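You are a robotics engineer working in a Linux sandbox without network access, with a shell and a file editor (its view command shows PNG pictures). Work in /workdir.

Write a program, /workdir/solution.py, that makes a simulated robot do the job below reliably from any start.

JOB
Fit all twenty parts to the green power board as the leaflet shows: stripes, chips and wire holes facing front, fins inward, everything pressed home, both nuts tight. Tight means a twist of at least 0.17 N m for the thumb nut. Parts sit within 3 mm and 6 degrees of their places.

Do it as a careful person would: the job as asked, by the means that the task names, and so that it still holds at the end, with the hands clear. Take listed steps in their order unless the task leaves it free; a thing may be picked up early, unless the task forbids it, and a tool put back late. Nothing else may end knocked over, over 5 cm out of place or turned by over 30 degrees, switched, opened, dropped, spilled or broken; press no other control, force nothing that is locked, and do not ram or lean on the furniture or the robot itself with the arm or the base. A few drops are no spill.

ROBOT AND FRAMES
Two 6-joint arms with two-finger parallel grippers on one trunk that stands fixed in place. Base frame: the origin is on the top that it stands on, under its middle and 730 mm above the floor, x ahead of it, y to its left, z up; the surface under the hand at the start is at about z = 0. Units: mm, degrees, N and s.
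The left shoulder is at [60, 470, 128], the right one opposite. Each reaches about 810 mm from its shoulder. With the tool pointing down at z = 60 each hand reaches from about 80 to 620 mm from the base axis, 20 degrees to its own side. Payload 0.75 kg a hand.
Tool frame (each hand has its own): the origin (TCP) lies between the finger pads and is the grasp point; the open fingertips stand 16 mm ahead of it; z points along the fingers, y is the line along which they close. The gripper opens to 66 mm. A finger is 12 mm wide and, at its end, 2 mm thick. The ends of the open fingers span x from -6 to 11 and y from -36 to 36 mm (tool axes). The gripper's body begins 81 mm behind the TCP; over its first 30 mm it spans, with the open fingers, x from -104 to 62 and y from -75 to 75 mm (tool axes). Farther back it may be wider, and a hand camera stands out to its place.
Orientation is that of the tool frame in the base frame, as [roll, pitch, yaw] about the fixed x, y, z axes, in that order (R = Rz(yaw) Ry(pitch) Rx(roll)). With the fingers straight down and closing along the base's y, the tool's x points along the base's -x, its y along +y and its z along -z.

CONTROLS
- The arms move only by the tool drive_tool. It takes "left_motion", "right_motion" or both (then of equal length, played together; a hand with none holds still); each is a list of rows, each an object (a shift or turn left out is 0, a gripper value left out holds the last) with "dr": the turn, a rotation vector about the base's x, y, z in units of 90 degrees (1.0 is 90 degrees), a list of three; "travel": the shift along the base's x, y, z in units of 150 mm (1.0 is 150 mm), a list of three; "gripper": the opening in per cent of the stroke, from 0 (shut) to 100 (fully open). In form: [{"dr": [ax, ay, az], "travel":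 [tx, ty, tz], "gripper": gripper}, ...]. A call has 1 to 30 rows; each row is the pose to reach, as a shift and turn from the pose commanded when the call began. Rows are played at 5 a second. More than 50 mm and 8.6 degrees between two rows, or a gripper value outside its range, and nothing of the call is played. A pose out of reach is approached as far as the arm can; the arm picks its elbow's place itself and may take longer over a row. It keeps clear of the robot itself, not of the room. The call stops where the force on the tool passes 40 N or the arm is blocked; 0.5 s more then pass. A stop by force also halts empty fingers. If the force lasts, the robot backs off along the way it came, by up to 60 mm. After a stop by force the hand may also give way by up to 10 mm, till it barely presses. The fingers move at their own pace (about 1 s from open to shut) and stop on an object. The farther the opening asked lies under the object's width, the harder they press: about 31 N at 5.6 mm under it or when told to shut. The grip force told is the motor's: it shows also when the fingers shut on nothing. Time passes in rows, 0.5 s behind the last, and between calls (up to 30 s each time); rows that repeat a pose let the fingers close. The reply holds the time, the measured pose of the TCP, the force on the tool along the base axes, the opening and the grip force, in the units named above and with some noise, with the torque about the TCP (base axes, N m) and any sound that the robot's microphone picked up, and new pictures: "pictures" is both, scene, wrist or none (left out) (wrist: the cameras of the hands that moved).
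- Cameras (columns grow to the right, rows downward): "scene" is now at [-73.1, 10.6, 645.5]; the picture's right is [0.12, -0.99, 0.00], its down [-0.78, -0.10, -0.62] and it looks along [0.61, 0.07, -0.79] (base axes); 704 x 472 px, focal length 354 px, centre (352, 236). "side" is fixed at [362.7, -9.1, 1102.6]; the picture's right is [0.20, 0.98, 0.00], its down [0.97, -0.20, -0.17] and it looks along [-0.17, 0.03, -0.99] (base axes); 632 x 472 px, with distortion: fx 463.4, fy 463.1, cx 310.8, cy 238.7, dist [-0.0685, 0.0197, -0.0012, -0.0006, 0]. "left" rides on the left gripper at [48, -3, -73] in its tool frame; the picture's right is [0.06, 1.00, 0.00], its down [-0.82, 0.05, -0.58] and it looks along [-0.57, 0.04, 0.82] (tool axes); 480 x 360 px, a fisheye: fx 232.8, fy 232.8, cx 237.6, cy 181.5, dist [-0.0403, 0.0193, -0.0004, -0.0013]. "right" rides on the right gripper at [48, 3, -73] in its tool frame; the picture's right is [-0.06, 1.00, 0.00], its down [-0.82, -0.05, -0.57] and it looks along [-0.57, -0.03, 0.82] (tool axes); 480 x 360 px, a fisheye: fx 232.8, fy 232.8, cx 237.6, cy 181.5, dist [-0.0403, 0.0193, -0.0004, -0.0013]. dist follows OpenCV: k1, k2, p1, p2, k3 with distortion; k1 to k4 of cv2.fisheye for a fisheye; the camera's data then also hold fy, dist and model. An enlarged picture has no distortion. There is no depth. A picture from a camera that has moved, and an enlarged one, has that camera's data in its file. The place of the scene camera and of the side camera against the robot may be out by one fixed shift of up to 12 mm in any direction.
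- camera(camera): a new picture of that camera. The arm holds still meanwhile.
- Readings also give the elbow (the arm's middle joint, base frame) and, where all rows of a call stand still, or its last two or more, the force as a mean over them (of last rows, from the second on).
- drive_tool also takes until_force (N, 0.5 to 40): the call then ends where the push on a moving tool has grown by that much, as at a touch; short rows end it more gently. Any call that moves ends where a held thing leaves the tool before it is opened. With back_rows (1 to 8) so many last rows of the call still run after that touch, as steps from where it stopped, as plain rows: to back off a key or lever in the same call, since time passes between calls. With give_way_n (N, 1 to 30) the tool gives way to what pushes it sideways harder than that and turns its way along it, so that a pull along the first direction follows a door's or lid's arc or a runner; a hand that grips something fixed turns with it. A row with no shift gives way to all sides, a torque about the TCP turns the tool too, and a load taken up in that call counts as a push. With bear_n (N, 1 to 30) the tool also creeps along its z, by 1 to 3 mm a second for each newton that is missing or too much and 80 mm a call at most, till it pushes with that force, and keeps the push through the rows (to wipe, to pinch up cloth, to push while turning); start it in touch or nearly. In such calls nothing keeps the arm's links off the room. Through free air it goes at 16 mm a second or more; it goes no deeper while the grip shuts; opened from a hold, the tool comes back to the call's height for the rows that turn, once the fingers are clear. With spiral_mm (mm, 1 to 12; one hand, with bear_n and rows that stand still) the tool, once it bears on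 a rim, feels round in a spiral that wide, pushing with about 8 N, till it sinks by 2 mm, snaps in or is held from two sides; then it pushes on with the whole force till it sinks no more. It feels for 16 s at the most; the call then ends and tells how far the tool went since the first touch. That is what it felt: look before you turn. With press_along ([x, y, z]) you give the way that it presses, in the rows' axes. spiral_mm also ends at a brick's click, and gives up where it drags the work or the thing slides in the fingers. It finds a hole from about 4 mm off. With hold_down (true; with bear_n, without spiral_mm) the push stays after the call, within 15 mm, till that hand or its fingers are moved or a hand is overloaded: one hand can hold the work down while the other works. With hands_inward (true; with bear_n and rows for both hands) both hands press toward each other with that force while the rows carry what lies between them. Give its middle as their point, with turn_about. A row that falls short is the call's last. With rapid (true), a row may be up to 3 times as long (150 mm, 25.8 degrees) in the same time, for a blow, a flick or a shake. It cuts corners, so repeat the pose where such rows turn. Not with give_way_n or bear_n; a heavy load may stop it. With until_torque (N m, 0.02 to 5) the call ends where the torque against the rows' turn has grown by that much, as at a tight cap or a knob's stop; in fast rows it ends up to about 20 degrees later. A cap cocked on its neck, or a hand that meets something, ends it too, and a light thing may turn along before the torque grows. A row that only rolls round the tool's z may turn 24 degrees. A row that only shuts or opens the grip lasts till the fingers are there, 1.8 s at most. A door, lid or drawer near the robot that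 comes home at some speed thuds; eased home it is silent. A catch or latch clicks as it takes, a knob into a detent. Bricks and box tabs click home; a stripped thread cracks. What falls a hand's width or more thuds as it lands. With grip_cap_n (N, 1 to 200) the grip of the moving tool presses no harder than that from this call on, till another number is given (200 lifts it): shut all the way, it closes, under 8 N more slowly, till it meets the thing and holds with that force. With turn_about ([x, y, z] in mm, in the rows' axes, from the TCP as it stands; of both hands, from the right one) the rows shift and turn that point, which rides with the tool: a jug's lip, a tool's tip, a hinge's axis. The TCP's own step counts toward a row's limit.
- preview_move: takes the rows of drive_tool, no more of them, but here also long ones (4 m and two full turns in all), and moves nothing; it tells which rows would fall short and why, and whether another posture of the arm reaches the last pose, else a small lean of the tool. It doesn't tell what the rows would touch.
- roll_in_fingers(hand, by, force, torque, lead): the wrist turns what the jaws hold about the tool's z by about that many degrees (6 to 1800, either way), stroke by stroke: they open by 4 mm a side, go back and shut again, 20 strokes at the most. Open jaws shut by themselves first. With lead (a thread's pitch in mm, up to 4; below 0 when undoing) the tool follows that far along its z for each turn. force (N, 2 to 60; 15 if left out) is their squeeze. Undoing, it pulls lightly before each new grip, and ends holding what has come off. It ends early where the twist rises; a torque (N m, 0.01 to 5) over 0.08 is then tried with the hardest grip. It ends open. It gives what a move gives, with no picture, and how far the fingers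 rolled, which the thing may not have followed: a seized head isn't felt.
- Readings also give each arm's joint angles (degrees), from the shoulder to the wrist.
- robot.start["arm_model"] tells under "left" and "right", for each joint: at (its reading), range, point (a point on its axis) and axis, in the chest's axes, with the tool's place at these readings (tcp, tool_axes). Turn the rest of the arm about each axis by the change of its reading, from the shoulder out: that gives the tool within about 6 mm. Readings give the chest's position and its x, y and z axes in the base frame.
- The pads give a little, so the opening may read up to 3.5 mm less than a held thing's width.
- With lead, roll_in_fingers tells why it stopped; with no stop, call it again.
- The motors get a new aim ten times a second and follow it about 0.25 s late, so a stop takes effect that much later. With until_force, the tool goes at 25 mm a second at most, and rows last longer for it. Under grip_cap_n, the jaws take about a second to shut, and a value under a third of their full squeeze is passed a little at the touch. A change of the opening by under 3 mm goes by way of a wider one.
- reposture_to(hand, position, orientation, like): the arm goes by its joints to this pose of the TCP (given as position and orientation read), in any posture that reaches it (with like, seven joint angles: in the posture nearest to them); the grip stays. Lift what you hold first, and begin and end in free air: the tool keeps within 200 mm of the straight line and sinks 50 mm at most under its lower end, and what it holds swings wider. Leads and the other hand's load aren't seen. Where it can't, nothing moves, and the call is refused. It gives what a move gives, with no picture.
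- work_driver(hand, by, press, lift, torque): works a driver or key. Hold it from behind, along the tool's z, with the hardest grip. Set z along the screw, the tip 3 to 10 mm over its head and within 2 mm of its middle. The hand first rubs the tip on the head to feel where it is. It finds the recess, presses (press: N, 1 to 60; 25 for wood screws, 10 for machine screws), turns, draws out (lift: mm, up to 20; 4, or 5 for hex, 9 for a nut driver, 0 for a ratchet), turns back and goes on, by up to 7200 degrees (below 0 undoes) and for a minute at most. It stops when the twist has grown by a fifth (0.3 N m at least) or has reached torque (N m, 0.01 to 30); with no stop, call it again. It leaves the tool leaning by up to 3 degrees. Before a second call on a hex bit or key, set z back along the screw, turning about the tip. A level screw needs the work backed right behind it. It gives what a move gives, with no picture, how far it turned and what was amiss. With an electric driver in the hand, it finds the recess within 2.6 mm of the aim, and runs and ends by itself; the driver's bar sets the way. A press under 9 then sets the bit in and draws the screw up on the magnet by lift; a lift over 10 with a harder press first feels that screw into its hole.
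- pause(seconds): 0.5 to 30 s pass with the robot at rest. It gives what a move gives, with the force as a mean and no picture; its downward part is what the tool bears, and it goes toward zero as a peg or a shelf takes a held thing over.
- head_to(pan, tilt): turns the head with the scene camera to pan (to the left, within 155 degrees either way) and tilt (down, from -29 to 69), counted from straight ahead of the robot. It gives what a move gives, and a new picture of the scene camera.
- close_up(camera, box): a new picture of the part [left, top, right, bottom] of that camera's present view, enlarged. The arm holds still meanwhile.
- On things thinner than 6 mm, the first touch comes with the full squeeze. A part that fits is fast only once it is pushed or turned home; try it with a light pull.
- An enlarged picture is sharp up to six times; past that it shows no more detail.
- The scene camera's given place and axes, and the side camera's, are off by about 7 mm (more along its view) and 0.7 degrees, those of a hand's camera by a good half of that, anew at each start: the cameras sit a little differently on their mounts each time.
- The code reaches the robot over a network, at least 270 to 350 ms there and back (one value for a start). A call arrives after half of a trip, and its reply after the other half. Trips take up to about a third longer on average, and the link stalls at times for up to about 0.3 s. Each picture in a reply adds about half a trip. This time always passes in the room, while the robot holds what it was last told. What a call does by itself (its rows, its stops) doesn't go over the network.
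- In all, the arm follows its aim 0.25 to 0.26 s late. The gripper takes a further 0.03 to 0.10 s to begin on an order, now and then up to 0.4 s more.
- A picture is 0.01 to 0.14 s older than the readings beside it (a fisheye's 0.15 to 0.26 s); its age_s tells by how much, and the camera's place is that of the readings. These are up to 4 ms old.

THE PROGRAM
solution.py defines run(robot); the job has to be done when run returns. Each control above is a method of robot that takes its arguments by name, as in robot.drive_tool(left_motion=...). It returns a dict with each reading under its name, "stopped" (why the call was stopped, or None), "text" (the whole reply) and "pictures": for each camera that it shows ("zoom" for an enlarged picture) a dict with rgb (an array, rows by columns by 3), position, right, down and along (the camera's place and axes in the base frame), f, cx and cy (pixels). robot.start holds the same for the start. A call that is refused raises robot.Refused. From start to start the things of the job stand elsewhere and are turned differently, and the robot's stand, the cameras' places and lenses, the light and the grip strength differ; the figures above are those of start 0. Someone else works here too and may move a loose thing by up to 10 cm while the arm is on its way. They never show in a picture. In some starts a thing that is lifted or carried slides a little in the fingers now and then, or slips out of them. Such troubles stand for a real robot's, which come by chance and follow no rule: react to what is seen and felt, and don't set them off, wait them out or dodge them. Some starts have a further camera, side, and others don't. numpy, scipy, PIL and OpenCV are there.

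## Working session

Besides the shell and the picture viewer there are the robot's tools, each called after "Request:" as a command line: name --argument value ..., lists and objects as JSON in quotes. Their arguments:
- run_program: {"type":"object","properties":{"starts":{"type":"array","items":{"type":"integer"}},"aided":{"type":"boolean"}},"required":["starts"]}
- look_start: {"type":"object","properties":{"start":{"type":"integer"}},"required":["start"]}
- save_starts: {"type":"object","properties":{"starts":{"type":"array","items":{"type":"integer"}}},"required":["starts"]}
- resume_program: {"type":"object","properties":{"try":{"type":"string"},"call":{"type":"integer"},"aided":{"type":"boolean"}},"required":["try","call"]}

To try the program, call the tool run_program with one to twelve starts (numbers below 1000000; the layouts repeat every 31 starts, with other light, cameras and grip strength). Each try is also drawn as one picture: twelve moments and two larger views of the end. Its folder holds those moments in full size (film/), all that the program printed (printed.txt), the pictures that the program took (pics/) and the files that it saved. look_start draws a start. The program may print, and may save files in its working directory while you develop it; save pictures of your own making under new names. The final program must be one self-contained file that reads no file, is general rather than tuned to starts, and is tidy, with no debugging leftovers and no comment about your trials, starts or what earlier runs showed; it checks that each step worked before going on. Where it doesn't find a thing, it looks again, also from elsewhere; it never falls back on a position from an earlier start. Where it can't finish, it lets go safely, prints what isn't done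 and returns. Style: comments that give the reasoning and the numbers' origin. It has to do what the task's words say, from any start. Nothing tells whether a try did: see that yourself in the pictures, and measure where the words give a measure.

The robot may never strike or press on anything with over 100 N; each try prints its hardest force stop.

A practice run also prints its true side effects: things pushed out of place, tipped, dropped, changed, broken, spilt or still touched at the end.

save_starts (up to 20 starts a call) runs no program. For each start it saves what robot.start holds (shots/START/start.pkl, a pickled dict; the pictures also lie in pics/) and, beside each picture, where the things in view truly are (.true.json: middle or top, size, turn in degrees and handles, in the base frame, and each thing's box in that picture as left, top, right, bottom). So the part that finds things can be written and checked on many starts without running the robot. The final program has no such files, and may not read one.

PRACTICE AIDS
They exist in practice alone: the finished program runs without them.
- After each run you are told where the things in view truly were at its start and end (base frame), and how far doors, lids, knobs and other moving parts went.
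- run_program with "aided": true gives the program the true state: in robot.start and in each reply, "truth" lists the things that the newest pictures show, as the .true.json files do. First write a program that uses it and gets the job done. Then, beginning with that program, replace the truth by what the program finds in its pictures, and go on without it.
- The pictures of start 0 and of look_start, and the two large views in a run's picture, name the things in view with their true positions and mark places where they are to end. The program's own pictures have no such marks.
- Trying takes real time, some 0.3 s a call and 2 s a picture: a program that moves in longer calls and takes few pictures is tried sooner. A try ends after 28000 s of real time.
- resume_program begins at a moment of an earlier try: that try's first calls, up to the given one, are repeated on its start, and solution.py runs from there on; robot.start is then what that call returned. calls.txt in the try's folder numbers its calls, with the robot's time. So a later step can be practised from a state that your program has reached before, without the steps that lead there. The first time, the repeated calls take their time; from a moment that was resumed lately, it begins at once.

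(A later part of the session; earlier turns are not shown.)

Request:
run_program --starts '[0,1,2,3,4,5,6,7,8,9,10,11]'

```text
start 0: the program ran to its end; ended at 1488 s after 1018 calls; force stops 0; side effects: none; picture: runs/024_start0/film.png
truly, at the start (base frame, mm): transistor heat sink middle [322.0, 416.0, 32.0], turned -77.0 degrees; transistor heat sink middle [351.0, 288.0, 32.0], turned -77.0 degrees; cooling fan middle [419.0, 298.0, 39.0], turned 13.0 degrees; clamp bar middle [393.0, 416.0, 19.0], turned -77.0 degrees; film capacitor middle [257.0, 431.0, 24.0], turned -77.0 degrees; film capacitor middle [272.0, 364.0, 24.0], turned -77.0 degrees; large transformer middle [357.0, -269.0, 33.0], turned -105.0 degrees; small transformer middle [250.0, -365.0, 24.0], turned -105.0 degrees; ring choke middle [333.0, -354.0, 31.0], turned -15.0 degrees; relay middle [187.0, -344.0, 22.0], turned -105.0 degrees; thumb nut middle [286.0, 301.0, 22.0], turned -77.0 degrees; thumb nut middle [299.0, 242.0, 22.0], turned -77.0 degrees; striped capacitor middle [197.0, 419.0, 34.0], turned -77.0 degrees; striped capacitor middle [211.0, 357.0, 34.0], turned 13.0 degrees; striped capacitor middle [224.0, 294.0, 34.0], turned 103.0 degrees; striped capacitor middle [238.0, 232.0, 34.0], turned -77.0 degrees
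truly, at the end (base frame, mm): transistor heat sink middle [164.0, 96.0, 15.0], turned -1.0 degrees; transistor heat sink middle [384.0, 80.0, 40.0], turned 90.0 degrees; cooling fan middle [409.0, 145.0, 47.0], turned 90.0 degrees; clamp bar middle [404.0, 419.0, 19.0], turned -75.0 degrees; film capacitor middle [338.0, 120.0, 32.0], turned -90.0 degrees; film capacitor middle [338.0, 62.0, 32.0], turned -90.0 degrees; large transformer middle [422.0, -16.0, 41.0], turned -90.0 degrees; small transformer middle [348.0, 4.0, 32.0], turned -90.0 degrees; ring choke middle [434.0, -89.0, 39.0], turned 90.0 degrees; relay middle [388.0, -89.0, 30.0], turned -90.0 degrees; thumb nut middle [410.0, 110.0, 81.0], turned -105.0 degrees; thumb nut middle [410.0, 50.0, 81.0], turned -90.0 degrees; striped capacitor middle [290.0, 135.0, 42.0], turned -90.0 degrees; striped capacitor middle [290.0, 93.0, 42.0], turned -90.0 degrees; striped capacitor middle [290.0, 52.0, 42.0], turned -90.0 degrees; striped capacitor middle [290.0, 9.0, 42.0], turned -90.0 degrees
TROUBLE 382 rear heat sink would not go in
TROUBLE 429 clamp bar lost from the fingers
TROUBLE 598 right thumb nut would not screw down

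start 1: the program ran to its end; ended at 1378 s after 835 calls; force stops 0; side effects: none; picture: runs/024_start1/film.png
truly, at the start (base frame, mm): transistor heat sink middle [331.0, 484.0, 32.0], turned -89.0 degrees; transistor heat sink middle [333.0, 353.0, 32.0], turned -89.0 degrees; cooling fan middle [402.0, 349.0, 39.0], turned 1.0 degrees; clamp bar middle [401.0, 470.0, 19.0], turned -89.0 degrees; film capacitor middle [270.0, 513.0, 24.0], turned -89.0 degrees; film capacitor middle [271.0, 444.0, 24.0], turned -89.0 degrees; large transformer middle [451.0, -199.0, 33.0], turned -79.0 degrees; small transformer middle [397.0, -332.0, 24.0], turned -79.0 degrees; ring choke middle [467.0, -285.0, 31.0], turned 11.0 degrees; relay middle [332.0, -341.0, 22.0], turned -79.0 degrees; thumb nut middle [272.0, 379.0, 22.0], turned -89.0 degrees; thumb nut middle [273.0, 319.0, 22.0], turned -89.0 degrees; striped capacitor middle [209.0, 513.0, 34.0], turned -89.0 degrees; striped capacitor middle [210.0, 449.0, 34.0], turned 1.0 degrees; striped capacitor middle [211.0, 385.0, 34.0], turned 91.0 degrees; striped capacitor middle [212.0, 322.0, 34.0], turned -89.0 degrees
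truly, at the end (base frame, mm): transistor heat sink middle [436.0, 130.0, 40.0], turned -90.0 degrees; transistor heat sink middle [383.0, 131.0, 40.0], turned 90.0 degrees; cooling fan middle [411.0, 195.0, 47.0], turned 90.0 degrees; clamp bar middle [411.0, 130.0, 68.0], turned -90.0 degrees; film capacitor middle [338.0, 170.0, 32.0], turned -90.0 degrees; film capacitor middle [338.0, 112.0, 32.0], turned -90.0 degrees; large transformer middle [422.0, 34.0, 41.0], turned -90.0 degrees; small transformer middle [348.0, 54.0, 32.0], turned -90.0 degrees; ring choke middle [466.0, -320.0, 24.0], turned -1.0 degrees; relay middle [388.0, -39.0, 30.0], turned -90.0 degrees; thumb nut middle [410.0, 160.0, 81.0], turned 123.0 degrees; thumb nut middle [410.0, 100.0, 81.0], turned 151.0 degrees; striped capacitor middle [234.0, 170.0, 26.0], turned 159.0 degrees; striped capacitor middle [20.0, 58.0, 15.0], turned 17.0 degrees; striped capacitor middle [295.0, 93.0, 46.0], turned -94.0 degrees; striped capacitor middle [290.0, 58.0, 42.0], turned -90.0 degrees
TROUBLE 249 ring choke lost from the fingers

start 2: the program ran to its end; ended at 1333 s after 828 calls; force stops 1, the hardest at 47 N; side effects: pb relay is still touched; picture: runs/024_start2/film.png
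truly, at the start (base frame, mm): transistor heat sink middle [342.0, 416.0, 32.0], turned -95.0 degrees; transistor heat sink middle [330.0, 286.0, 32.0], turned -95.0 degrees; cooling fan middle [399.0, 274.0, 39.0], turned -5.0 degrees; clamp bar middle [409.0, 395.0, 19.0], turned -95.0 degrees; film capacitor middle [284.0, 451.0, 24.0], turned -95.0 degrees; film capacitor middle [278.0, 382.0, 24.0], turned -95.0 degrees; large transformer middle [332.0, -285.0, 33.0], turned -100.0 degrees; small transformer middle [233.0, -390.0, 24.0], turned -100.0 degrees; ring choke middle [316.0, -372.0, 31.0], turned -10.0 degrees; relay middle [169.0, -375.0, 22.0], turned -100.0 degrees; thumb nut middle [272.0, 318.0, 22.0], turned -95.0 degrees; thumb nut middle [267.0, 258.0, 22.0], turned -95.0 degrees; striped capacitor middle [223.0, 457.0, 34.0], turned -95.0 degrees; striped capacitor middle [218.0, 393.0, 34.0], turned -5.0 degrees; striped capacitor middle [212.0, 330.0, 34.0], turned 85.0 degrees; striped capacitor middle [206.0, 267.0, 34.0], turned -95.0 degrees
truly, at the end (base frame, mm): transistor heat sink middle [386.0, 80.0, 40.0], turned -90.0 degrees; transistor heat sink middle [333.0, 81.0, 40.0], turned 90.0 degrees; cooling fan middle [159.0, 69.0, 10.0], turned 180.0 degrees; clamp bar middle [360.0, 81.0, 68.0], turned -90.0 degrees; film capacitor middle [288.0, 120.0, 32.0], turned -90.0 degrees; film capacitor middle [288.0, 62.0, 32.0], turned -90.0 degrees; large transformer middle [372.0, -16.0, 41.0], turned -90.0 degrees; small transformer middle [298.0, 4.0, 32.0], turned -90.0 degrees; ring choke middle [384.0, -89.0, 39.0], turned 91.0 degrees; relay middle [22.0, -56.0, 30.0], turned -163.0 degrees; thumb nut middle [360.0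, 110.0, 81.0], turned -125.0 degrees; thumb nut middle [360.0, 50.0, 81.0], turned -150.0 degrees; striped capacitor middle [239.0, 136.0, 42.0], turned -90.0 degrees; striped capacitor middle [240.0, 93.0, 42.0], turned -90.0 degrees; striped capacitor middle [28.0, 53.0, 15.0], turned 8.0 degrees; striped capacitor middle [240.0, 9.0, 42.0], turned -90.0 degrees
TROUBLE 43 relay no grip reaches it
TROUBLE 337 fan would not go in
TROUBLE 705 striped capacitor 2 would not go in
TROUBLE 818 blue card no bearings

start 3: the program ran to its end; ended at 1192 s after 757 calls; force stops 0; side effects: none; picture: runs/024_start3/film.png
truly, at the start (base frame, mm): transistor heat sink middle [362.0, 493.0, 32.0], turned -90.0 degrees; transistor heat sink middle [361.0, 362.0, 32.0], turned -90.0 degrees; cooling fan middle [430.0, 356.0, 39.0], turned 0.0 degrees; clamp bar middle [431.0, 477.0, 19.0], turned -90.0 degrees; film capacitor middle [301.0, 522.0, 24.0], turned -90.0 degrees; film capacitor middle [301.0, 453.0, 24.0], turned -90.0 degrees; large transformer middle [459.0, -242.0, 33.0], turned -101.0 degrees; small transformer middle [359.0, -345.0, 24.0], turned -101.0 degrees; ring choke middle [442.0, -328.0, 31.0], turned -11.0 degrees; relay middle [295.0, -328.0, 22.0], turned -101.0 degrees; thumb nut middle [301.0, 388.0, 22.0], turned -90.0 degrees; thumb nut middle [300.0, 328.0, 22.0], turned -90.0 degrees; striped capacitor middle [240.0, 523.0, 34.0], turned -90.0 degrees; striped capacitor middle [240.0, 460.0, 34.0], turned 0.0 degrees; striped capacitor middle [239.0, 396.0, 34.0], turned 90.0 degrees; striped capacitor middle [239.0, 332.0, 34.0], turned -90.0 degrees
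truly, at the end (base frame, mm): transistor heat sink middle [437.0, 130.0, 40.0], turned -90.0 degrees; transistor heat sink middle [383.0, 130.0, 40.0], turned 90.0 degrees; cooling fan middle [411.0, 194.0, 47.0], turned 90.0 degrees; clamp bar middle [410.0, 129.0, 68.0], turned -90.0 degrees; film capacitor middle [338.0, 169.0, 32.0], turned -90.0 degrees; film capacitor middle [338.0, 112.0, 32.0], turned -90.0 degrees; large transformer middle [422.0, 34.0, 41.0], turned -90.0 degrees; small transformer middle [348.0, 54.0, 32.0], turned -90.0 degrees; ring choke middle [434.0, -39.0, 39.0], turned 90.0 degrees; relay middle [388.0, -39.0, 30.0], turned -90.0 degrees; thumb nut middle [410.0, 160.0, 81.0], turned -101.0 degrees; thumb nut middle [410.0, 100.0, 81.0], turned -96.0 degrees; striped capacitor middle [290.0, 185.0, 42.0], turned -90.0 degrees; striped capacitor middle [290.0, 143.0, 42.0], turned -90.0 degrees; striped capacitor middle [290.0, 101.0, 42.0], turned -90.0 degrees; striped capacitor middle [290.0, 59.0, 42.0], turned -90.0 degrees

start 4: the program ran to its end; ended at 1393 s after 871 calls; force stops 0; side effects: none; picture: runs/024_start4/film.png
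truly, at the start (base frame, mm): transistor heat sink middle [332.0, 424.0, 32.0], turned -94.0 degrees; transistor heat sink middle [322.0, 294.0, 32.0], turned -94.0 degrees; cooling fan middle [391.0, 283.0, 39.0], turned -4.0 degrees; clamp bar middle [400.0, 403.0, 19.0], turned -94.0 degrees; film capacitor middle [274.0, 458.0, 24.0], turned -94.0 degrees; film capacitor middle [269.0, 389.0, 24.0], turned -94.0 degrees; large transformer middle [392.0, -245.0, 33.0], turned -87.0 degrees; small transformer middle [320.0, -369.0, 24.0], turned -87.0 degrees; ring choke middle [396.0, -333.0, 31.0], turned 3.0 degrees; relay middle [254.0, -369.0, 22.0], turned -87.0 degrees; thumb nut middle [264.0, 325.0, 22.0], turned -94.0 degrees; thumb nut middle [259.0, 265.0, 22.0], turned -94.0 degrees; striped capacitor middle [213.0, 464.0, 34.0], turned -94.0 degrees; striped capacitor middle [208.0, 400.0, 34.0], turned -4.0 degrees; striped capacitor middle [203.0, 337.0, 34.0], turned 86.0 degrees; striped capacitor middle [198.0, 273.0, 34.0], turned -94.0 degrees
truly, at the end (base frame, mm): transistor heat sink middle [386.0, 80.0, 40.0], turned -90.0 degrees; transistor heat sink middle [333.0, 80.0, 40.0], turned 90.0 degrees; cooling fan middle [185.0, 64.0, 37.0], turned 90.0 degrees; clamp bar middle [360.0, 80.0, 68.0], turned -90.0 degrees; film capacitor middle [288.0, 120.0, 32.0], turned -90.0 degrees; film capacitor middle [288.0, 62.0, 32.0], turned -90.0 degrees; large transformer middle [368.0, -157.0, 28.0], turned 2.0 degrees; small transformer middle [298.0, 4.0, 32.0], turned -90.0 degrees; ring choke middle [384.0, -89.0, 39.0], turned 91.0 degrees; relay middle [338.0, -89.0, 30.0], turned -90.0 degrees; thumb nut middle [360.0, 110.0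, 81.0], turned -108.0 degrees; thumb nut middle [360.0, 50.0, 81.0], turned 159.0 degrees; striped capacitor middle [239.0, 135.0, 42.0], turned -90.0 degrees; striped capacitor middle [239.0, 93.0, 42.0], turned -90.0 degrees; striped capacitor middle [240.0, 51.0, 43.0], turned -90.0 degrees; striped capacitor middle [240.0, 9.0, 42.0], turned -90.0 degrees
TROUBLE 313 large transformer lost from the fingers
TROUBLE 375 fan would not go in

start 5: the program ran to its end; ended at 1149 s after 743 calls; force stops 0; side effects: none; picture: runs/024_start5/film.png
truly, at the start (base frame, mm): transistor heat sink middle [346.0, 451.0, 32.0], turned -96.0 degrees; transistor heat sink middle [333.0, 320.0, 32.0], turned -96.0 degrees; cooling fan middle [401.0, 308.0, 39.0], turned -6.0 degrees; clamp bar middle [413.0, 428.0, 19.0], turned -96.0 degrees; film capacitor middle [289.0, 485.0, 24.0], turned -96.0 degrees; film capacitor middle [282.0, 417.0, 24.0], turned -96.0 degrees; large transformer middle [470.0, -242.0, 33.0], turned -94.0 degrees; small transformer middle [383.0, -356.0, 24.0], turned -94.0 degrees; ring choke middle [463.0, -330.0, 31.0], turned -4.0 degrees; relay middle [317.0, -348.0, 22.0], turned -94.0 degrees; thumb nut middle [275.0, 353.0, 22.0], turned -96.0 degrees; thumb nut middle [269.0, 293.0, 22.0], turned -96.0 degrees; striped capacitor middle [228.0, 492.0, 34.0], turned -96.0 degrees; striped capacitor middle [221.0, 429.0, 34.0], turned -6.0 degrees; striped capacitor middle [215.0, 366.0, 34.0], turned 84.0 degrees; striped capacitor middle [209.0, 302.0, 34.0], turned -96.0 degrees
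truly, at the end (base frame, mm): transistor heat sink middle [436.0, 130.0, 40.0], turned -90.0 degrees; transistor heat sink middle [383.0, 130.0, 40.0], turned 90.0 degrees; cooling fan middle [409.0, 195.0, 47.0], turned 89.0 degrees; clamp bar middle [410.0, 130.0, 68.0], turned -90.0 degrees; film capacitor middle [338.0, 170.0, 32.0], turned -90.0 degrees; film capacitor middle [338.0, 112.0, 32.0], turned -90.0 degrees; large transformer middle [422.0, 34.0, 41.0], turned -90.0 degrees; small transformer middle [348.0, 54.0, 32.0], turned -90.0 degrees; ring choke middle [434.0, -39.0, 39.0], turned 90.0 degrees; relay middle [388.0, -39.0, 30.0], turned -90.0 degrees; thumb nut middle [410.0, 160.0, 81.0], turned -103.0 degrees; thumb nut middle [410.0, 100.0, 81.0], turned -153.0 degrees; striped capacitor middle [290.0, 185.0, 42.0], turned -90.0 degrees; striped capacitor middle [290.0, 143.0, 42.0], turned -90.0 degrees; striped capacitor middle [290.0, 101.0, 42.0], turned -90.0 degrees; striped capacitor middle [290.0, 59.0, 42.0], turned -90.0 degrees

start 6: the program ran to its end; ended at 1566 s after 1039 calls; force stops 0; side effects: none; picture: runs/024_start6/film.png
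truly, at the start (base frame, mm): transistor heat sink middle [327.0, 418.0, 32.0], turned -89.0 degrees; transistor heat sink middle [329.0, 287.0, 32.0], turned -89.0 degrees; cooling fan middle [398.0, 283.0, 39.0], turned 1.0 degrees; clamp bar middle [396.0, 404.0, 19.0], turned -89.0 degrees; film capacitor middle [266.0, 446.0, 24.0], turned -89.0 degrees; film capacitor middle [267.0, 377.0, 24.0], turned -89.0 degrees; large transformer middle [405.0, -308.0, 33.0], turned -108.0 degrees; small transformer middle [294.0, -398.0, 24.0], turned -108.0 degrees; ring choke middle [378.0, -392.0, 31.0], turned -18.0 degrees; relay middle [232.0, -375.0, 22.0], turned -108.0 degrees; thumb nut middle [268.0, 313.0, 22.0], turned -89.0 degrees; thumb nut middle [269.0, 253.0, 22.0], turned -89.0 degrees; striped capacitor middle [205.0, 446.0, 34.0], turned -89.0 degrees; striped capacitor middle [205.0, 383.0, 34.0], turned 1.0 degrees; striped capacitor middle [206.0, 319.0, 34.0], turned 91.0 degrees; striped capacitor middle [207.0, 255.0, 34.0], turned -89.0 degrees
truly, at the end (base frame, mm): transistor heat sink middle [154.0, 106.0, 17.0], turned 2.0 degrees; transistor heat sink middle [333.0, 80.0, 40.0], turned 90.0 degrees; cooling fan middle [360.0, 145.0, 47.0], turned 90.0 degrees; clamp bar middle [360.0, 81.0, 67.0], turned -90.0 degrees; film capacitor middle [288.0, 120.0, 32.0], turned -90.0 degrees; film capacitor middle [288.0, 62.0, 32.0], turned -90.0 degrees; large transformer middle [372.0, -16.0, 41.0], turned -90.0 degrees; small transformer middle [298.0, 4.0, 32.0], turned -90.0 degrees; ring choke middle [384.0, -89.0, 39.0], turned 91.0 degrees; relay middle [338.0, -89.0, 30.0], turned -90.0 degrees; thumb nut middle [360.0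, 110.0, 80.0], turned -88.0 degrees; thumb nut middle [360.0, 50.0, 80.0], turned -95.0 degrees; striped capacitor middle [240.0, 135.0, 42.0], turned -90.0 degrees; striped capacitor middle [240.0, 93.0, 42.0], turned -90.0 degrees; striped capacitor middle [113.0, -90.0, 15.0], turned -96.0 degrees; striped capacitor middle [240.0, 9.0, 42.0], turned -90.0 degrees
TROUBLE 441 rear heat sink would not go in
TROUBLE 855 striped capacitor 2 would not go in

start 7: the program ran to its end; ended at 1321 s after 814 calls; force stops 0; side effects: none; picture: runs/024_start7/film.png
truly, at the start (base frame, mm): transistor heat sink middle [333.0, 425.0, 32.0], turned -92.0 degrees; transistor heat sink middle [328.0, 294.0, 32.0], turned -92.0 degrees; cooling fan middle [397.0, 286.0, 39.0], turned -2.0 degrees; clamp bar middle [401.0, 407.0, 19.0], turned -92.0 degrees; film capacitor middle [273.0, 456.0, 24.0], turned -92.0 degrees; film capacitor middle [271.0, 387.0, 24.0], turned -92.0 degrees; large transformer middle [374.0, -266.0, 33.0], turned -94.0 degrees; small transformer middle [289.0, -381.0, 24.0], turned -94.0 degrees; ring choke middle [369.0, -353.0, 31.0], turned -4.0 degrees; relay middle [223.0, -373.0, 22.0], turned -94.0 degrees; thumb nut middle [268.0, 323.0, 22.0], turned -92.0 degrees; thumb nut middle [266.0, 263.0, 22.0], turned -92.0 degrees; striped capacitor middle [212.0, 459.0, 34.0], turned -92.0 degrees; striped capacitor middle [210.0, 396.0, 34.0], turned -2.0 degrees; striped capacitor middle [207.0, 332.0, 34.0], turned 88.0 degrees; striped capacitor middle [205.0, 269.0, 34.0], turned -92.0 degrees
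truly, at the end (base frame, mm): transistor heat sink middle [386.0, 80.0, 40.0], turned -90.0 degrees; transistor heat sink middle [334.0, 80.0, 40.0], turned 90.0 degrees; cooling fan middle [174.0, 54.0, 30.0], turned 90.0 degrees; clamp bar middle [360.0, 79.0, 68.0], turned -90.0 degrees; film capacitor middle [288.0, 120.0, 32.0], turned -90.0 degrees; film capacitor middle [288.0, 62.0, 32.0], turned -90.0 degrees; large transformer middle [372.0, -16.0, 41.0], turned -90.0 degrees; small transformer middle [298.0, 4.0, 32.0], turned -90.0 degrees; ring choke middle [384.0, -89.0, 39.0], turned 90.0 degrees; relay middle [338.0, -89.0, 30.0], turned -90.0 degrees; thumb nut middle [360.0, 110.0, 81.0], turned -94.0 degrees; thumb nut middle [360.0, 50.0, 81.0], turned -99.0 degrees; striped capacitor middle [240.0, 135.0, 42.0], turned -90.0 degrees; striped capacitor middle [240.0, 93.0, 42.0], turned -90.0 degrees; striped capacitor middle [240.0, 51.0, 42.0], turned -90.0 degrees; striped capacitor middle [240.0, 9.0, 42.0], turned -90.0 degrees
TROUBLE 208 terminal block would not go in
TROUBLE 360 fan would not go in

start 8: the program ran to its end; ended at 1191 s after 804 calls; force stops 0; side effects: none; picture: runs/024_start8/film.png
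truly, at the start (base frame, mm): transistor heat sink middle [353.0, 419.0, 32.0], turned -83.0 degrees; transistor heat sink middle [368.0, 288.0, 32.0], turned -83.0 degrees; cooling fan middle [437.0, 291.0, 39.0], turned 7.0 degrees; clamp bar middle [423.0, 411.0, 19.0], turned -83.0 degrees; film capacitor middle [289.0, 440.0, 24.0], turned -83.0 degrees; film capacitor middle [297.0, 372.0, 24.0], turned -83.0 degrees; large transformer middle [412.0, -281.0, 33.0], turned -75.0 degrees; small transformer middle [367.0, -417.0, 24.0], turned -75.0 degrees; ring choke middle [434.0, -366.0, 31.0], turned 15.0 degrees; relay middle [302.0, -430.0, 22.0], turned -75.0 degrees; thumb nut middle [305.0, 308.0, 22.0], turned -83.0 degrees; thumb nut middle [312.0, 248.0, 22.0], turned -83.0 degrees; striped capacitor middle [228.0, 434.0, 34.0], turned -83.0 degrees; striped capacitor middle [236.0, 371.0, 34.0], turned 7.0 degrees; striped capacitor middle [243.0, 308.0, 34.0], turned 97.0 degrees; striped capacitor middle [251.0, 244.0, 34.0], turned -83.0 degrees
truly, at the end (base frame, mm): transistor heat sink middle [436.0, 81.0, 40.0], turned -90.0 degrees; transistor heat sink middle [383.0, 81.0, 40.0], turned 90.0 degrees; cooling fan middle [409.0, 146.0, 47.0], turned 90.0 degrees; clamp bar middle [410.0, 80.0, 68.0], turned -90.0 degrees; film capacitor middle [338.0, 121.0, 32.0], turned -90.0 degrees; film capacitor middle [338.0, 63.0, 32.0], turned -90.0 degrees; large transformer middle [422.0, -16.0, 41.0], turned -90.0 degrees; small transformer middle [348.0, 5.0, 32.0], turned -90.0 degrees; ring choke middle [434.0, -89.0, 39.0], turned 90.0 degrees; relay middle [388.0, -89.0, 30.0], turned -90.0 degrees; thumb nut middle [410.0, 110.0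, 81.0], turned -127.0 degrees; thumb nut middle [410.0, 50.0, 81.0], turned -163.0 degrees; striped capacitor middle [290.0, 135.0, 42.0], turned -90.0 degrees; striped capacitor middle [290.0, 94.0, 42.0], turned -90.0 degrees; striped capacitor middle [291.0, 52.0, 42.0], turned -90.0 degrees; striped capacitor middle [290.0, 9.0, 43.0], turned -90.0 degrees

start 9: the program ran to its end; ended at 1153 s after 770 calls; force stops 0; side effects: none; picture: runs/024_start9/film.png
truly, at the start (base frame, mm): transistor heat sink middle [317.0, 404.0, 32.0], turned -84.0 degrees; transistor heat sink middle [331.0, 274.0, 32.0], turned -84.0 degrees; cooling fan middle [401.0, 276.0, 39.0], turned 6.0 degrees; clamp bar middle [388.0, 396.0, 19.0], turned -84.0 degrees; film capacitor middle [254.0, 426.0, 24.0], turned -84.0 degrees; film capacitor middle [261.0, 358.0, 24.0], turned -84.0 degrees; large transformer middle [368.0, -322.0, 33.0], turned -127.0 degrees; small transformer middle [233.0, -372.0, 24.0], turned -127.0 degrees; ring choke middle [315.0, -393.0, 31.0], turned -37.0 degrees; relay middle [182.0, -330.0, 22.0], turned -127.0 degrees; thumb nut middle [268.0, 293.0, 22.0], turned -84.0 degrees; thumb nut middle [275.0, 234.0, 22.0], turned -84.0 degrees; striped capacitor middle [193.0, 420.0, 34.0], turned -84.0 degrees; striped capacitor middle [200.0, 357.0, 34.0], turned 6.0 degrees; striped capacitor middle [207.0, 294.0, 34.0], turned 96.0 degrees; striped capacitor middle [214.0, 231.0, 34.0], turned -84.0 degrees
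truly, at the end (base frame, mm): transistor heat sink middle [436.0, 81.0, 40.0], turned -90.0 degrees; transistor heat sink middle [383.0, 80.0, 40.0], turned 90.0 degrees; cooling fan middle [409.0, 146.0, 47.0], turned 90.0 degrees; clamp bar middle [410.0, 81.0, 68.0], turned -91.0 degrees; film capacitor middle [338.0, 121.0, 32.0], turned -90.0 degrees; film capacitor middle [337.0, 63.0, 32.0], turned -90.0 degrees; large transformer middle [422.0, -16.0, 41.0], turned -90.0 degrees; small transformer middle [348.0, 4.0, 32.0], turned -90.0 degrees; ring choke middle [434.0, -89.0, 39.0], turned 90.0 degrees; relay middle [388.0, -77.0, 38.0], turned -90.0 degrees; thumb nut middle [319.0, 263.0, 22.0], turned -83.0 degrees; thumb nut middle [410.0, 50.0, 81.0], turned -162.0 degrees; striped capacitor middle [170.0, 67.0, 20.0], turned -30.0 degrees; striped capacitor middle [290.0, 93.0, 42.0], turned -90.0 degrees; striped capacitor middle [290.0, 52.0, 42.0], turned -90.0 degrees; striped capacitor middle [290.0, 10.0, 43.0], turned -90.0 degrees
TROUBLE 505 left thumb nut not where it stood
TROUBLE 699 striped capacitor 4 would not go in

start 10: the program ran to its end; ended at 1413 s after 903 calls; force stops 0; side effects: none; picture: runs/024_start10/film.png
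truly, at the start (base frame, mm): transistor heat sink middle [407.0, 474.0, 32.0], turned -94.0 degrees; transistor heat sink middle [397.0, 343.0, 32.0], turned -94.0 degrees; cooling fan middle [466.0, 333.0, 39.0], turned -4.0 degrees; clamp bar middle [475.0, 454.0, 19.0], turned -94.0 degrees; film capacitor middle [348.0, 507.0, 24.0], turned -94.0 degrees; film capacitor middle [343.0, 438.0, 24.0], turned -94.0 degrees; large transformer middle [319.0, -227.0, 33.0], turned -99.0 degrees; small transformer middle [223.0, -334.0, 24.0], turned -99.0 degrees; ring choke middle [305.0, -314.0, 31.0], turned -9.0 degrees; relay middle [159.0, -321.0, 22.0], turned -99.0 degrees; thumb nut middle [339.0, 374.0, 22.0], turned -94.0 degrees; thumb nut middle [335.0, 314.0, 22.0], turned -94.0 degrees; striped capacitor middle [287.0, 512.0, 34.0], turned -94.0 degrees; striped capacitor middle [283.0, 449.0, 34.0], turned -4.0 degrees; striped capacitor middle [278.0, 385.0, 34.0], turned 86.0 degrees; striped capacitor middle [274.0, 322.0, 34.0], turned -94.0 degrees
truly, at the end (base frame, mm): transistor heat sink middle [436.0, 130.0, 40.0], turned -90.0 degrees; transistor heat sink middle [384.0, 130.0, 40.0], turned 90.0 degrees; cooling fan middle [411.0, 195.0, 47.0], turned 90.0 degrees; clamp bar middle [410.0, 131.0, 68.0], turned -90.0 degrees; film capacitor middle [338.0, 170.0, 32.0], turned -90.0 degrees; film capacitor middle [338.0, 112.0, 32.0], turned -90.0 degrees; large transformer middle [422.0, 34.0, 41.0], turned -90.0 degrees; small transformer middle [348.0, 54.0, 32.0], turned -90.0 degrees; ring choke middle [434.0, -39.0, 39.0], turned 90.0 degrees; relay middle [388.0, -39.0, 30.0], turned -90.0 degrees; thumb nut middle [410.0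, 160.0, 81.0], turned -162.0 degrees; thumb nut middle [410.0, 100.0, 81.0], turned -148.0 degrees; striped capacitor middle [290.0, 185.0, 42.0], turned -90.0 degrees; striped capacitor middle [290.0, 143.0, 42.0], turned -90.0 degrees; striped capacitor middle [290.0, 101.0, 42.0], turned -90.0 degrees; striped capacitor middle [160.0, 59.0, 20.0], turned 1.0 degrees
TROUBLE 681 striped capacitor 1 would not go in

start 11: the program ran to its end; ended at 1352 s after 888 calls; force stops 0; side effects: none; picture: runs/024_start11/film.png
truly, at the start (base frame, mm): transistor heat sink middle [323.0, 436.0, 32.0], turned -90.0 degrees; transistor heat sink middle [323.0, 305.0, 32.0], turned -90.0 degrees; cooling fan middle [392.0, 300.0, 39.0], turned 0.0 degrees; clamp bar middle [392.0, 421.0, 19.0], turned -90.0 degrees; film capacitor middle [262.0, 465.0, 24.0], turned -90.0 degrees; film capacitor middle [262.0, 396.0, 24.0], turned -90.0 degrees; large transformer middle [336.0, -319.0, 33.0], turned -115.0 degrees; small transformer middle [215.0, -396.0, 24.0], turned -115.0 degrees; ring choke middle [300.0, -399.0, 31.0], turned -25.0 degrees; relay middle [157.0, -365.0, 22.0], turned -115.0 degrees; thumb nut middle [262.0, 332.0, 22.0], turned -90.0 degrees; thumb nut middle [262.0, 272.0, 22.0], turned -90.0 degrees; striped capacitor middle [201.0, 466.0, 34.0], turned -90.0 degrees; striped capacitor middle [201.0, 402.0, 34.0], turned 0.0 degrees; striped capacitor middle [201.0, 339.0, 34.0], turned 90.0 degrees; striped capacitor middle [201.0, 275.0, 34.0], turned -90.0 degrees
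truly, at the end (base frame, mm): transistor heat sink middle [387.0, 80.0, 40.0], turned -90.0 degrees; transistor heat sink middle [334.0, 80.0, 40.0], turned 90.0 degrees; cooling fan middle [359.0, 145.0, 47.0], turned 90.0 degrees; clamp bar middle [360.0, 81.0, 68.0], turned -91.0 degrees; film capacitor middle [288.0, 120.0, 32.0], turned -90.0 degrees; film capacitor middle [288.0, 62.0, 32.0], turned -90.0 degrees; large transformer middle [372.0, -16.0, 41.0], turned -90.0 degrees; small transformer middle [298.0, 4.0, 32.0], turned -90.0 degrees; ring choke middle [384.0, -89.0, 39.0], turned 90.0 degrees; relay middle [338.0, -89.0, 30.0], turned -90.0 degrees; thumb nut middle [360.0, 110.0, 81.0], turned -173.0 degrees; thumb nut middle [360.0, 50.0, 81.0], turned -159.0 degrees; striped capacitor middle [240.0, 135.0, 42.0], turned -90.0 degrees; striped capacitor middle [240.0, 93.0, 42.0], turned -90.0 degrees; striped capacitor middle [240.0, 52.0, 43.0], turned -90.0 degrees; striped capacitor middle [240.0, 9.0, 42.0], turned -90.0 degrees
```

```bash
cd /workdir; ls; ls runs | tail -20; wc -l src/*.py; cat dev/params.json; cat dev/lg.sh
```

```text
build.py
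dev
exp
mont.py
pics
runs
shots
solution.py
src
src_v1
src_v2
start0
tmp
018_start1
018_start7
019_start1
019_start7
020_start7
021_start7
022_start7
023_start7
024_start0
024_start1
024_start10
024_start11
024_start2
024_start3
024_start4
024_start5
024_start6
024_start7
024_start8
024_start9
  164 src/a_geo.py
  226 src/b_see.py
  190 src/c_models.py
  323 src/d_arm.py
   61 src/e_kit.py
  310 src/f_job.py
   30 src/z_dbg.py
 1304 total
{
"at.barx": 93.056,
"at.bary": 49.971,
"at.bluex": -10.439,
"at.bluey": 72.262,
"at.cap1x": -97.782,
"at.cap1y": 96.141,
"at.cap2x": -97.729,
"at.cap2y": 32.269,
"at.cap3x": -97.762,
"at.cap3y": -31.442,
"at.cap4x": -97.844,
"at.cap4y": -95.26,
"at.chkx": 66.081,
"at.chky": -52.034,
"at.fanx": 93.015,
"at.fany": -71.014,
"at.film1x": -36.807,
"at.film1y": 94.637,
"at.film2x": -36.807,
"at.film2y": 25.531,
"at.fusex": -78.061,
"at.fusey": 77.089,
"at.fusez": 12.0,
"at.hs1x": 21.205,
"at.hs1y": 65.504,
"at.hs2x": 21.325,
"at.hs2y": -65.452,
"at.lTx": 66.071,
"at.lTy": 35.972,
"at.nut1x": -36.75,
"at.nut1y": -38.948,
"at.nut2x": -36.735,
"at.nut2y": -98.946,
"at.redx": -14.342,
"at.redy": -12.213,
"at.relayx": -78.01,
"at.relayy": -81.047,
"at.sTx": -11.968,
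"at.sTy": -84.539,
"at.termx": -78.09,
"at.termy": -3.951,
"bar.h": 9.0,
"bar.hr": 3.0,
"bar.hy": 30.0,
"blue.c0": -6.256,
"blue.c1": 14.092,
"blue.cz0": 17.504,
"blue.cz1": 25.696,
"blue.h": 36.33,
"blue.y": 25.809,
"cap.b": 1.2,
"cap.d": 11.0,
"cap.h": 44.5,
"cap.r": 15.0,
"cap.s": 27.5,
"cap.s0": 3.0,
"card.cx": -4.06,
"card.t": 0.872,
"chk.a": 2.689,
"chk.b": 1.896,
"chk.bb": 0.6,
"chk.bh": 3.919,
"chk.bx": 10.92,
"chk.by": 17.962,
"chk.cr": 16.3,
"chk.cw": 7.5,
"chk.i": 6.994,
"chk.r": 17.985,
"chk.t": 0.6,
"chk.w": 8.879,
"chk.z": 21.905,
"cl.h": 12.0,
"cl.s0": 20.1,
"cl.s1": 22.0,
"cl.sh": 10.0,
"cl.sx": 2.9,
"cl.x": -82.0,
"cl.x0": 5.4,
"cl.x1": 7.4,
"cl.y": -64.0,
"cl.y0": 11.7,
"cl.y1": 17.3,
"cl.z": 4.0,
"f.far": -2.65,
"f.fx": -16.417,
"f.near": 7.888,
"f.nx": 15.3,
"f.ny": 3.629,
"f.oy": 19.673,
"fan.h": 50.0,
"fan.hub": 9.0,
"fan.w": 7.5,
"film.h": 25.0,
"fuse.c": 10.5,
"fuse.l": 19.0,
"fuse.r": 5.15,
"fuse.t": 4.8,
"g.b": 0.0,
"g.h": 17.4,
"g.x": 50.0,
"g.x0": 19.2,
"g.x1": 25.7,
"g.x2": 28.7,
"g.y": 125.0,
"g.y0": 8.2,
"g.y1": 11.0,
"hs.back": 12.0,
"hs.front": -12.0,
"hs.h": 41.6,
"hs.t0": 14.0,
"hs.t1": 30.0,
"hs.tx": 17.0,
"hs.tz0": 12.0,
"hs.tz1": 33.8,
"hs.y": 45.0,
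"lT.b": 1.0,
"lT.bb": 0.6,
"lT.bh": 5.012,
"lT.bx": 22.028,
"lT.by": 21.527,
"lT.c0": 8.819,
"lT.c1": 38.942,
"lT.cb": 5.0,
"lT.cx": 20.725,
"lT.cy": 17.879,
"lT.h": 44.05,
"lT.tx": 7.007,
"lT.ty": 27.11,
"lT.x": 10.669,
"lT.y": 27.107,
"lT.z": 4.865,
"mat.Lx": 125.035,
"mat.Ly": 122.526,
"mat.Rx": 100.05,
"mat.Ry": 110.045,
"mat.z": -10.197,
"nut.h": 15.8,
"nut.hole": 2.9,
"nut.r": 11.5,
"nut.z": 5.5,
"pcb.capa": 127.0,
"pcb.capr": 15.8,
"pcb.cx": 11.8,
"pcb.cy": 18.8,
"pcb.fx": 8.3,
"pcb.fy": 16.8,
"pcb.hole": 1.35,
"pcb.hx": 12.8,
"pcb.hy": 45.8,
"pcb.line": 0.4,
"pcb.lx": 22.8,
"pcb.ly": 27.8,
"pcb.ring": 3.0,
"pcb.rx": 10.8,
"pcb.ry": 15.8,
"pcb.sx": 13.3,
"pcb.sy": 14.3,
"pcb.x": 100.0,
"pcb.y": 140.0,
"post.h": 39.0,
"post.r": 4.2,
"post.s": 2.5,
"post.top": 62.5,
"post.x": 50.0,
"post.y0": 30.0,
"post.y1": 90.0,
"red.c0": -4.864,
"red.c1": 10.841,
"red.cz0": 17.301,
"red.cz1": 25.48,
"red.h": 36.314,
"red.y": 19.823,
"relay.b": 1.0,
"relay.h": 22.0,
"relay.x": 10.0,
"relay.y": 15.0,
"s.h": 10.0,
"s.hx": 5.0,
"s.wx": 3.7,
"s.wy": 4.5,
"sT.b": 1.0,
"sT.bb": 0.6,
"sT.bh": 4.925,
"sT.bx": 12.45,
"sT.by": 10.732,
"sT.c0": 8.815,
"sT.c1": 19.851,
"sT.cb": 2.466,
"sT.cx": 11.736,
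"sT.cy": 8.937,
"sT.h": 25.074,
"sT.tx": 3.752,
"sT.ty": 13.533,
"sT.x": 6.084,
"sT.y": 13.706,
"sT.z": 4.981,
"sb.hy": 26.0,
"sb.x": -14.0,
"sb.y": -100.0,
"sr.hy": 20.0,
"sr.x": -47.0,
"sr.y": -94.0,
"st.h": 10.0,
"st.hx": 7.5,
"st.hy": 13.0,
"st.wx": 3.2,
"st.wy": 3.2,
"st.x": -80.0,
"st.y": -118.0,
"term.b": 0.8,
"term.h": 16.0,
"term.p": 7.618,
"term.sr": 2.378,
"term.sx": -0.014,
"term.sz": 0.1,
"term.wh": 3.079,
"term.ww": 2.289,
"term.wz": 6.987,
"term.x": 7.015,
"term.y": 12.016
}#!/bin/bash
# lg.sh run from to [grep -v pattern]
awk -v a=${2:-0} -v b=${3:-99999} '$1>=a && $1<=b' /workdir/runs/$1/log.txt | grep -v "${4:-  drive }" | sed -E 's/ \+- \[.*//; s/\[ +/[/g; s/ +\]/]/g; s/  +/ /g; s/([0-9]\.[0-9])[0-9]/\1/g; s/\. / /g; s/\.\]/]/g; s/ q0\.([0-9]) / q.\1 /' | cut -c1-${W:-150}
```

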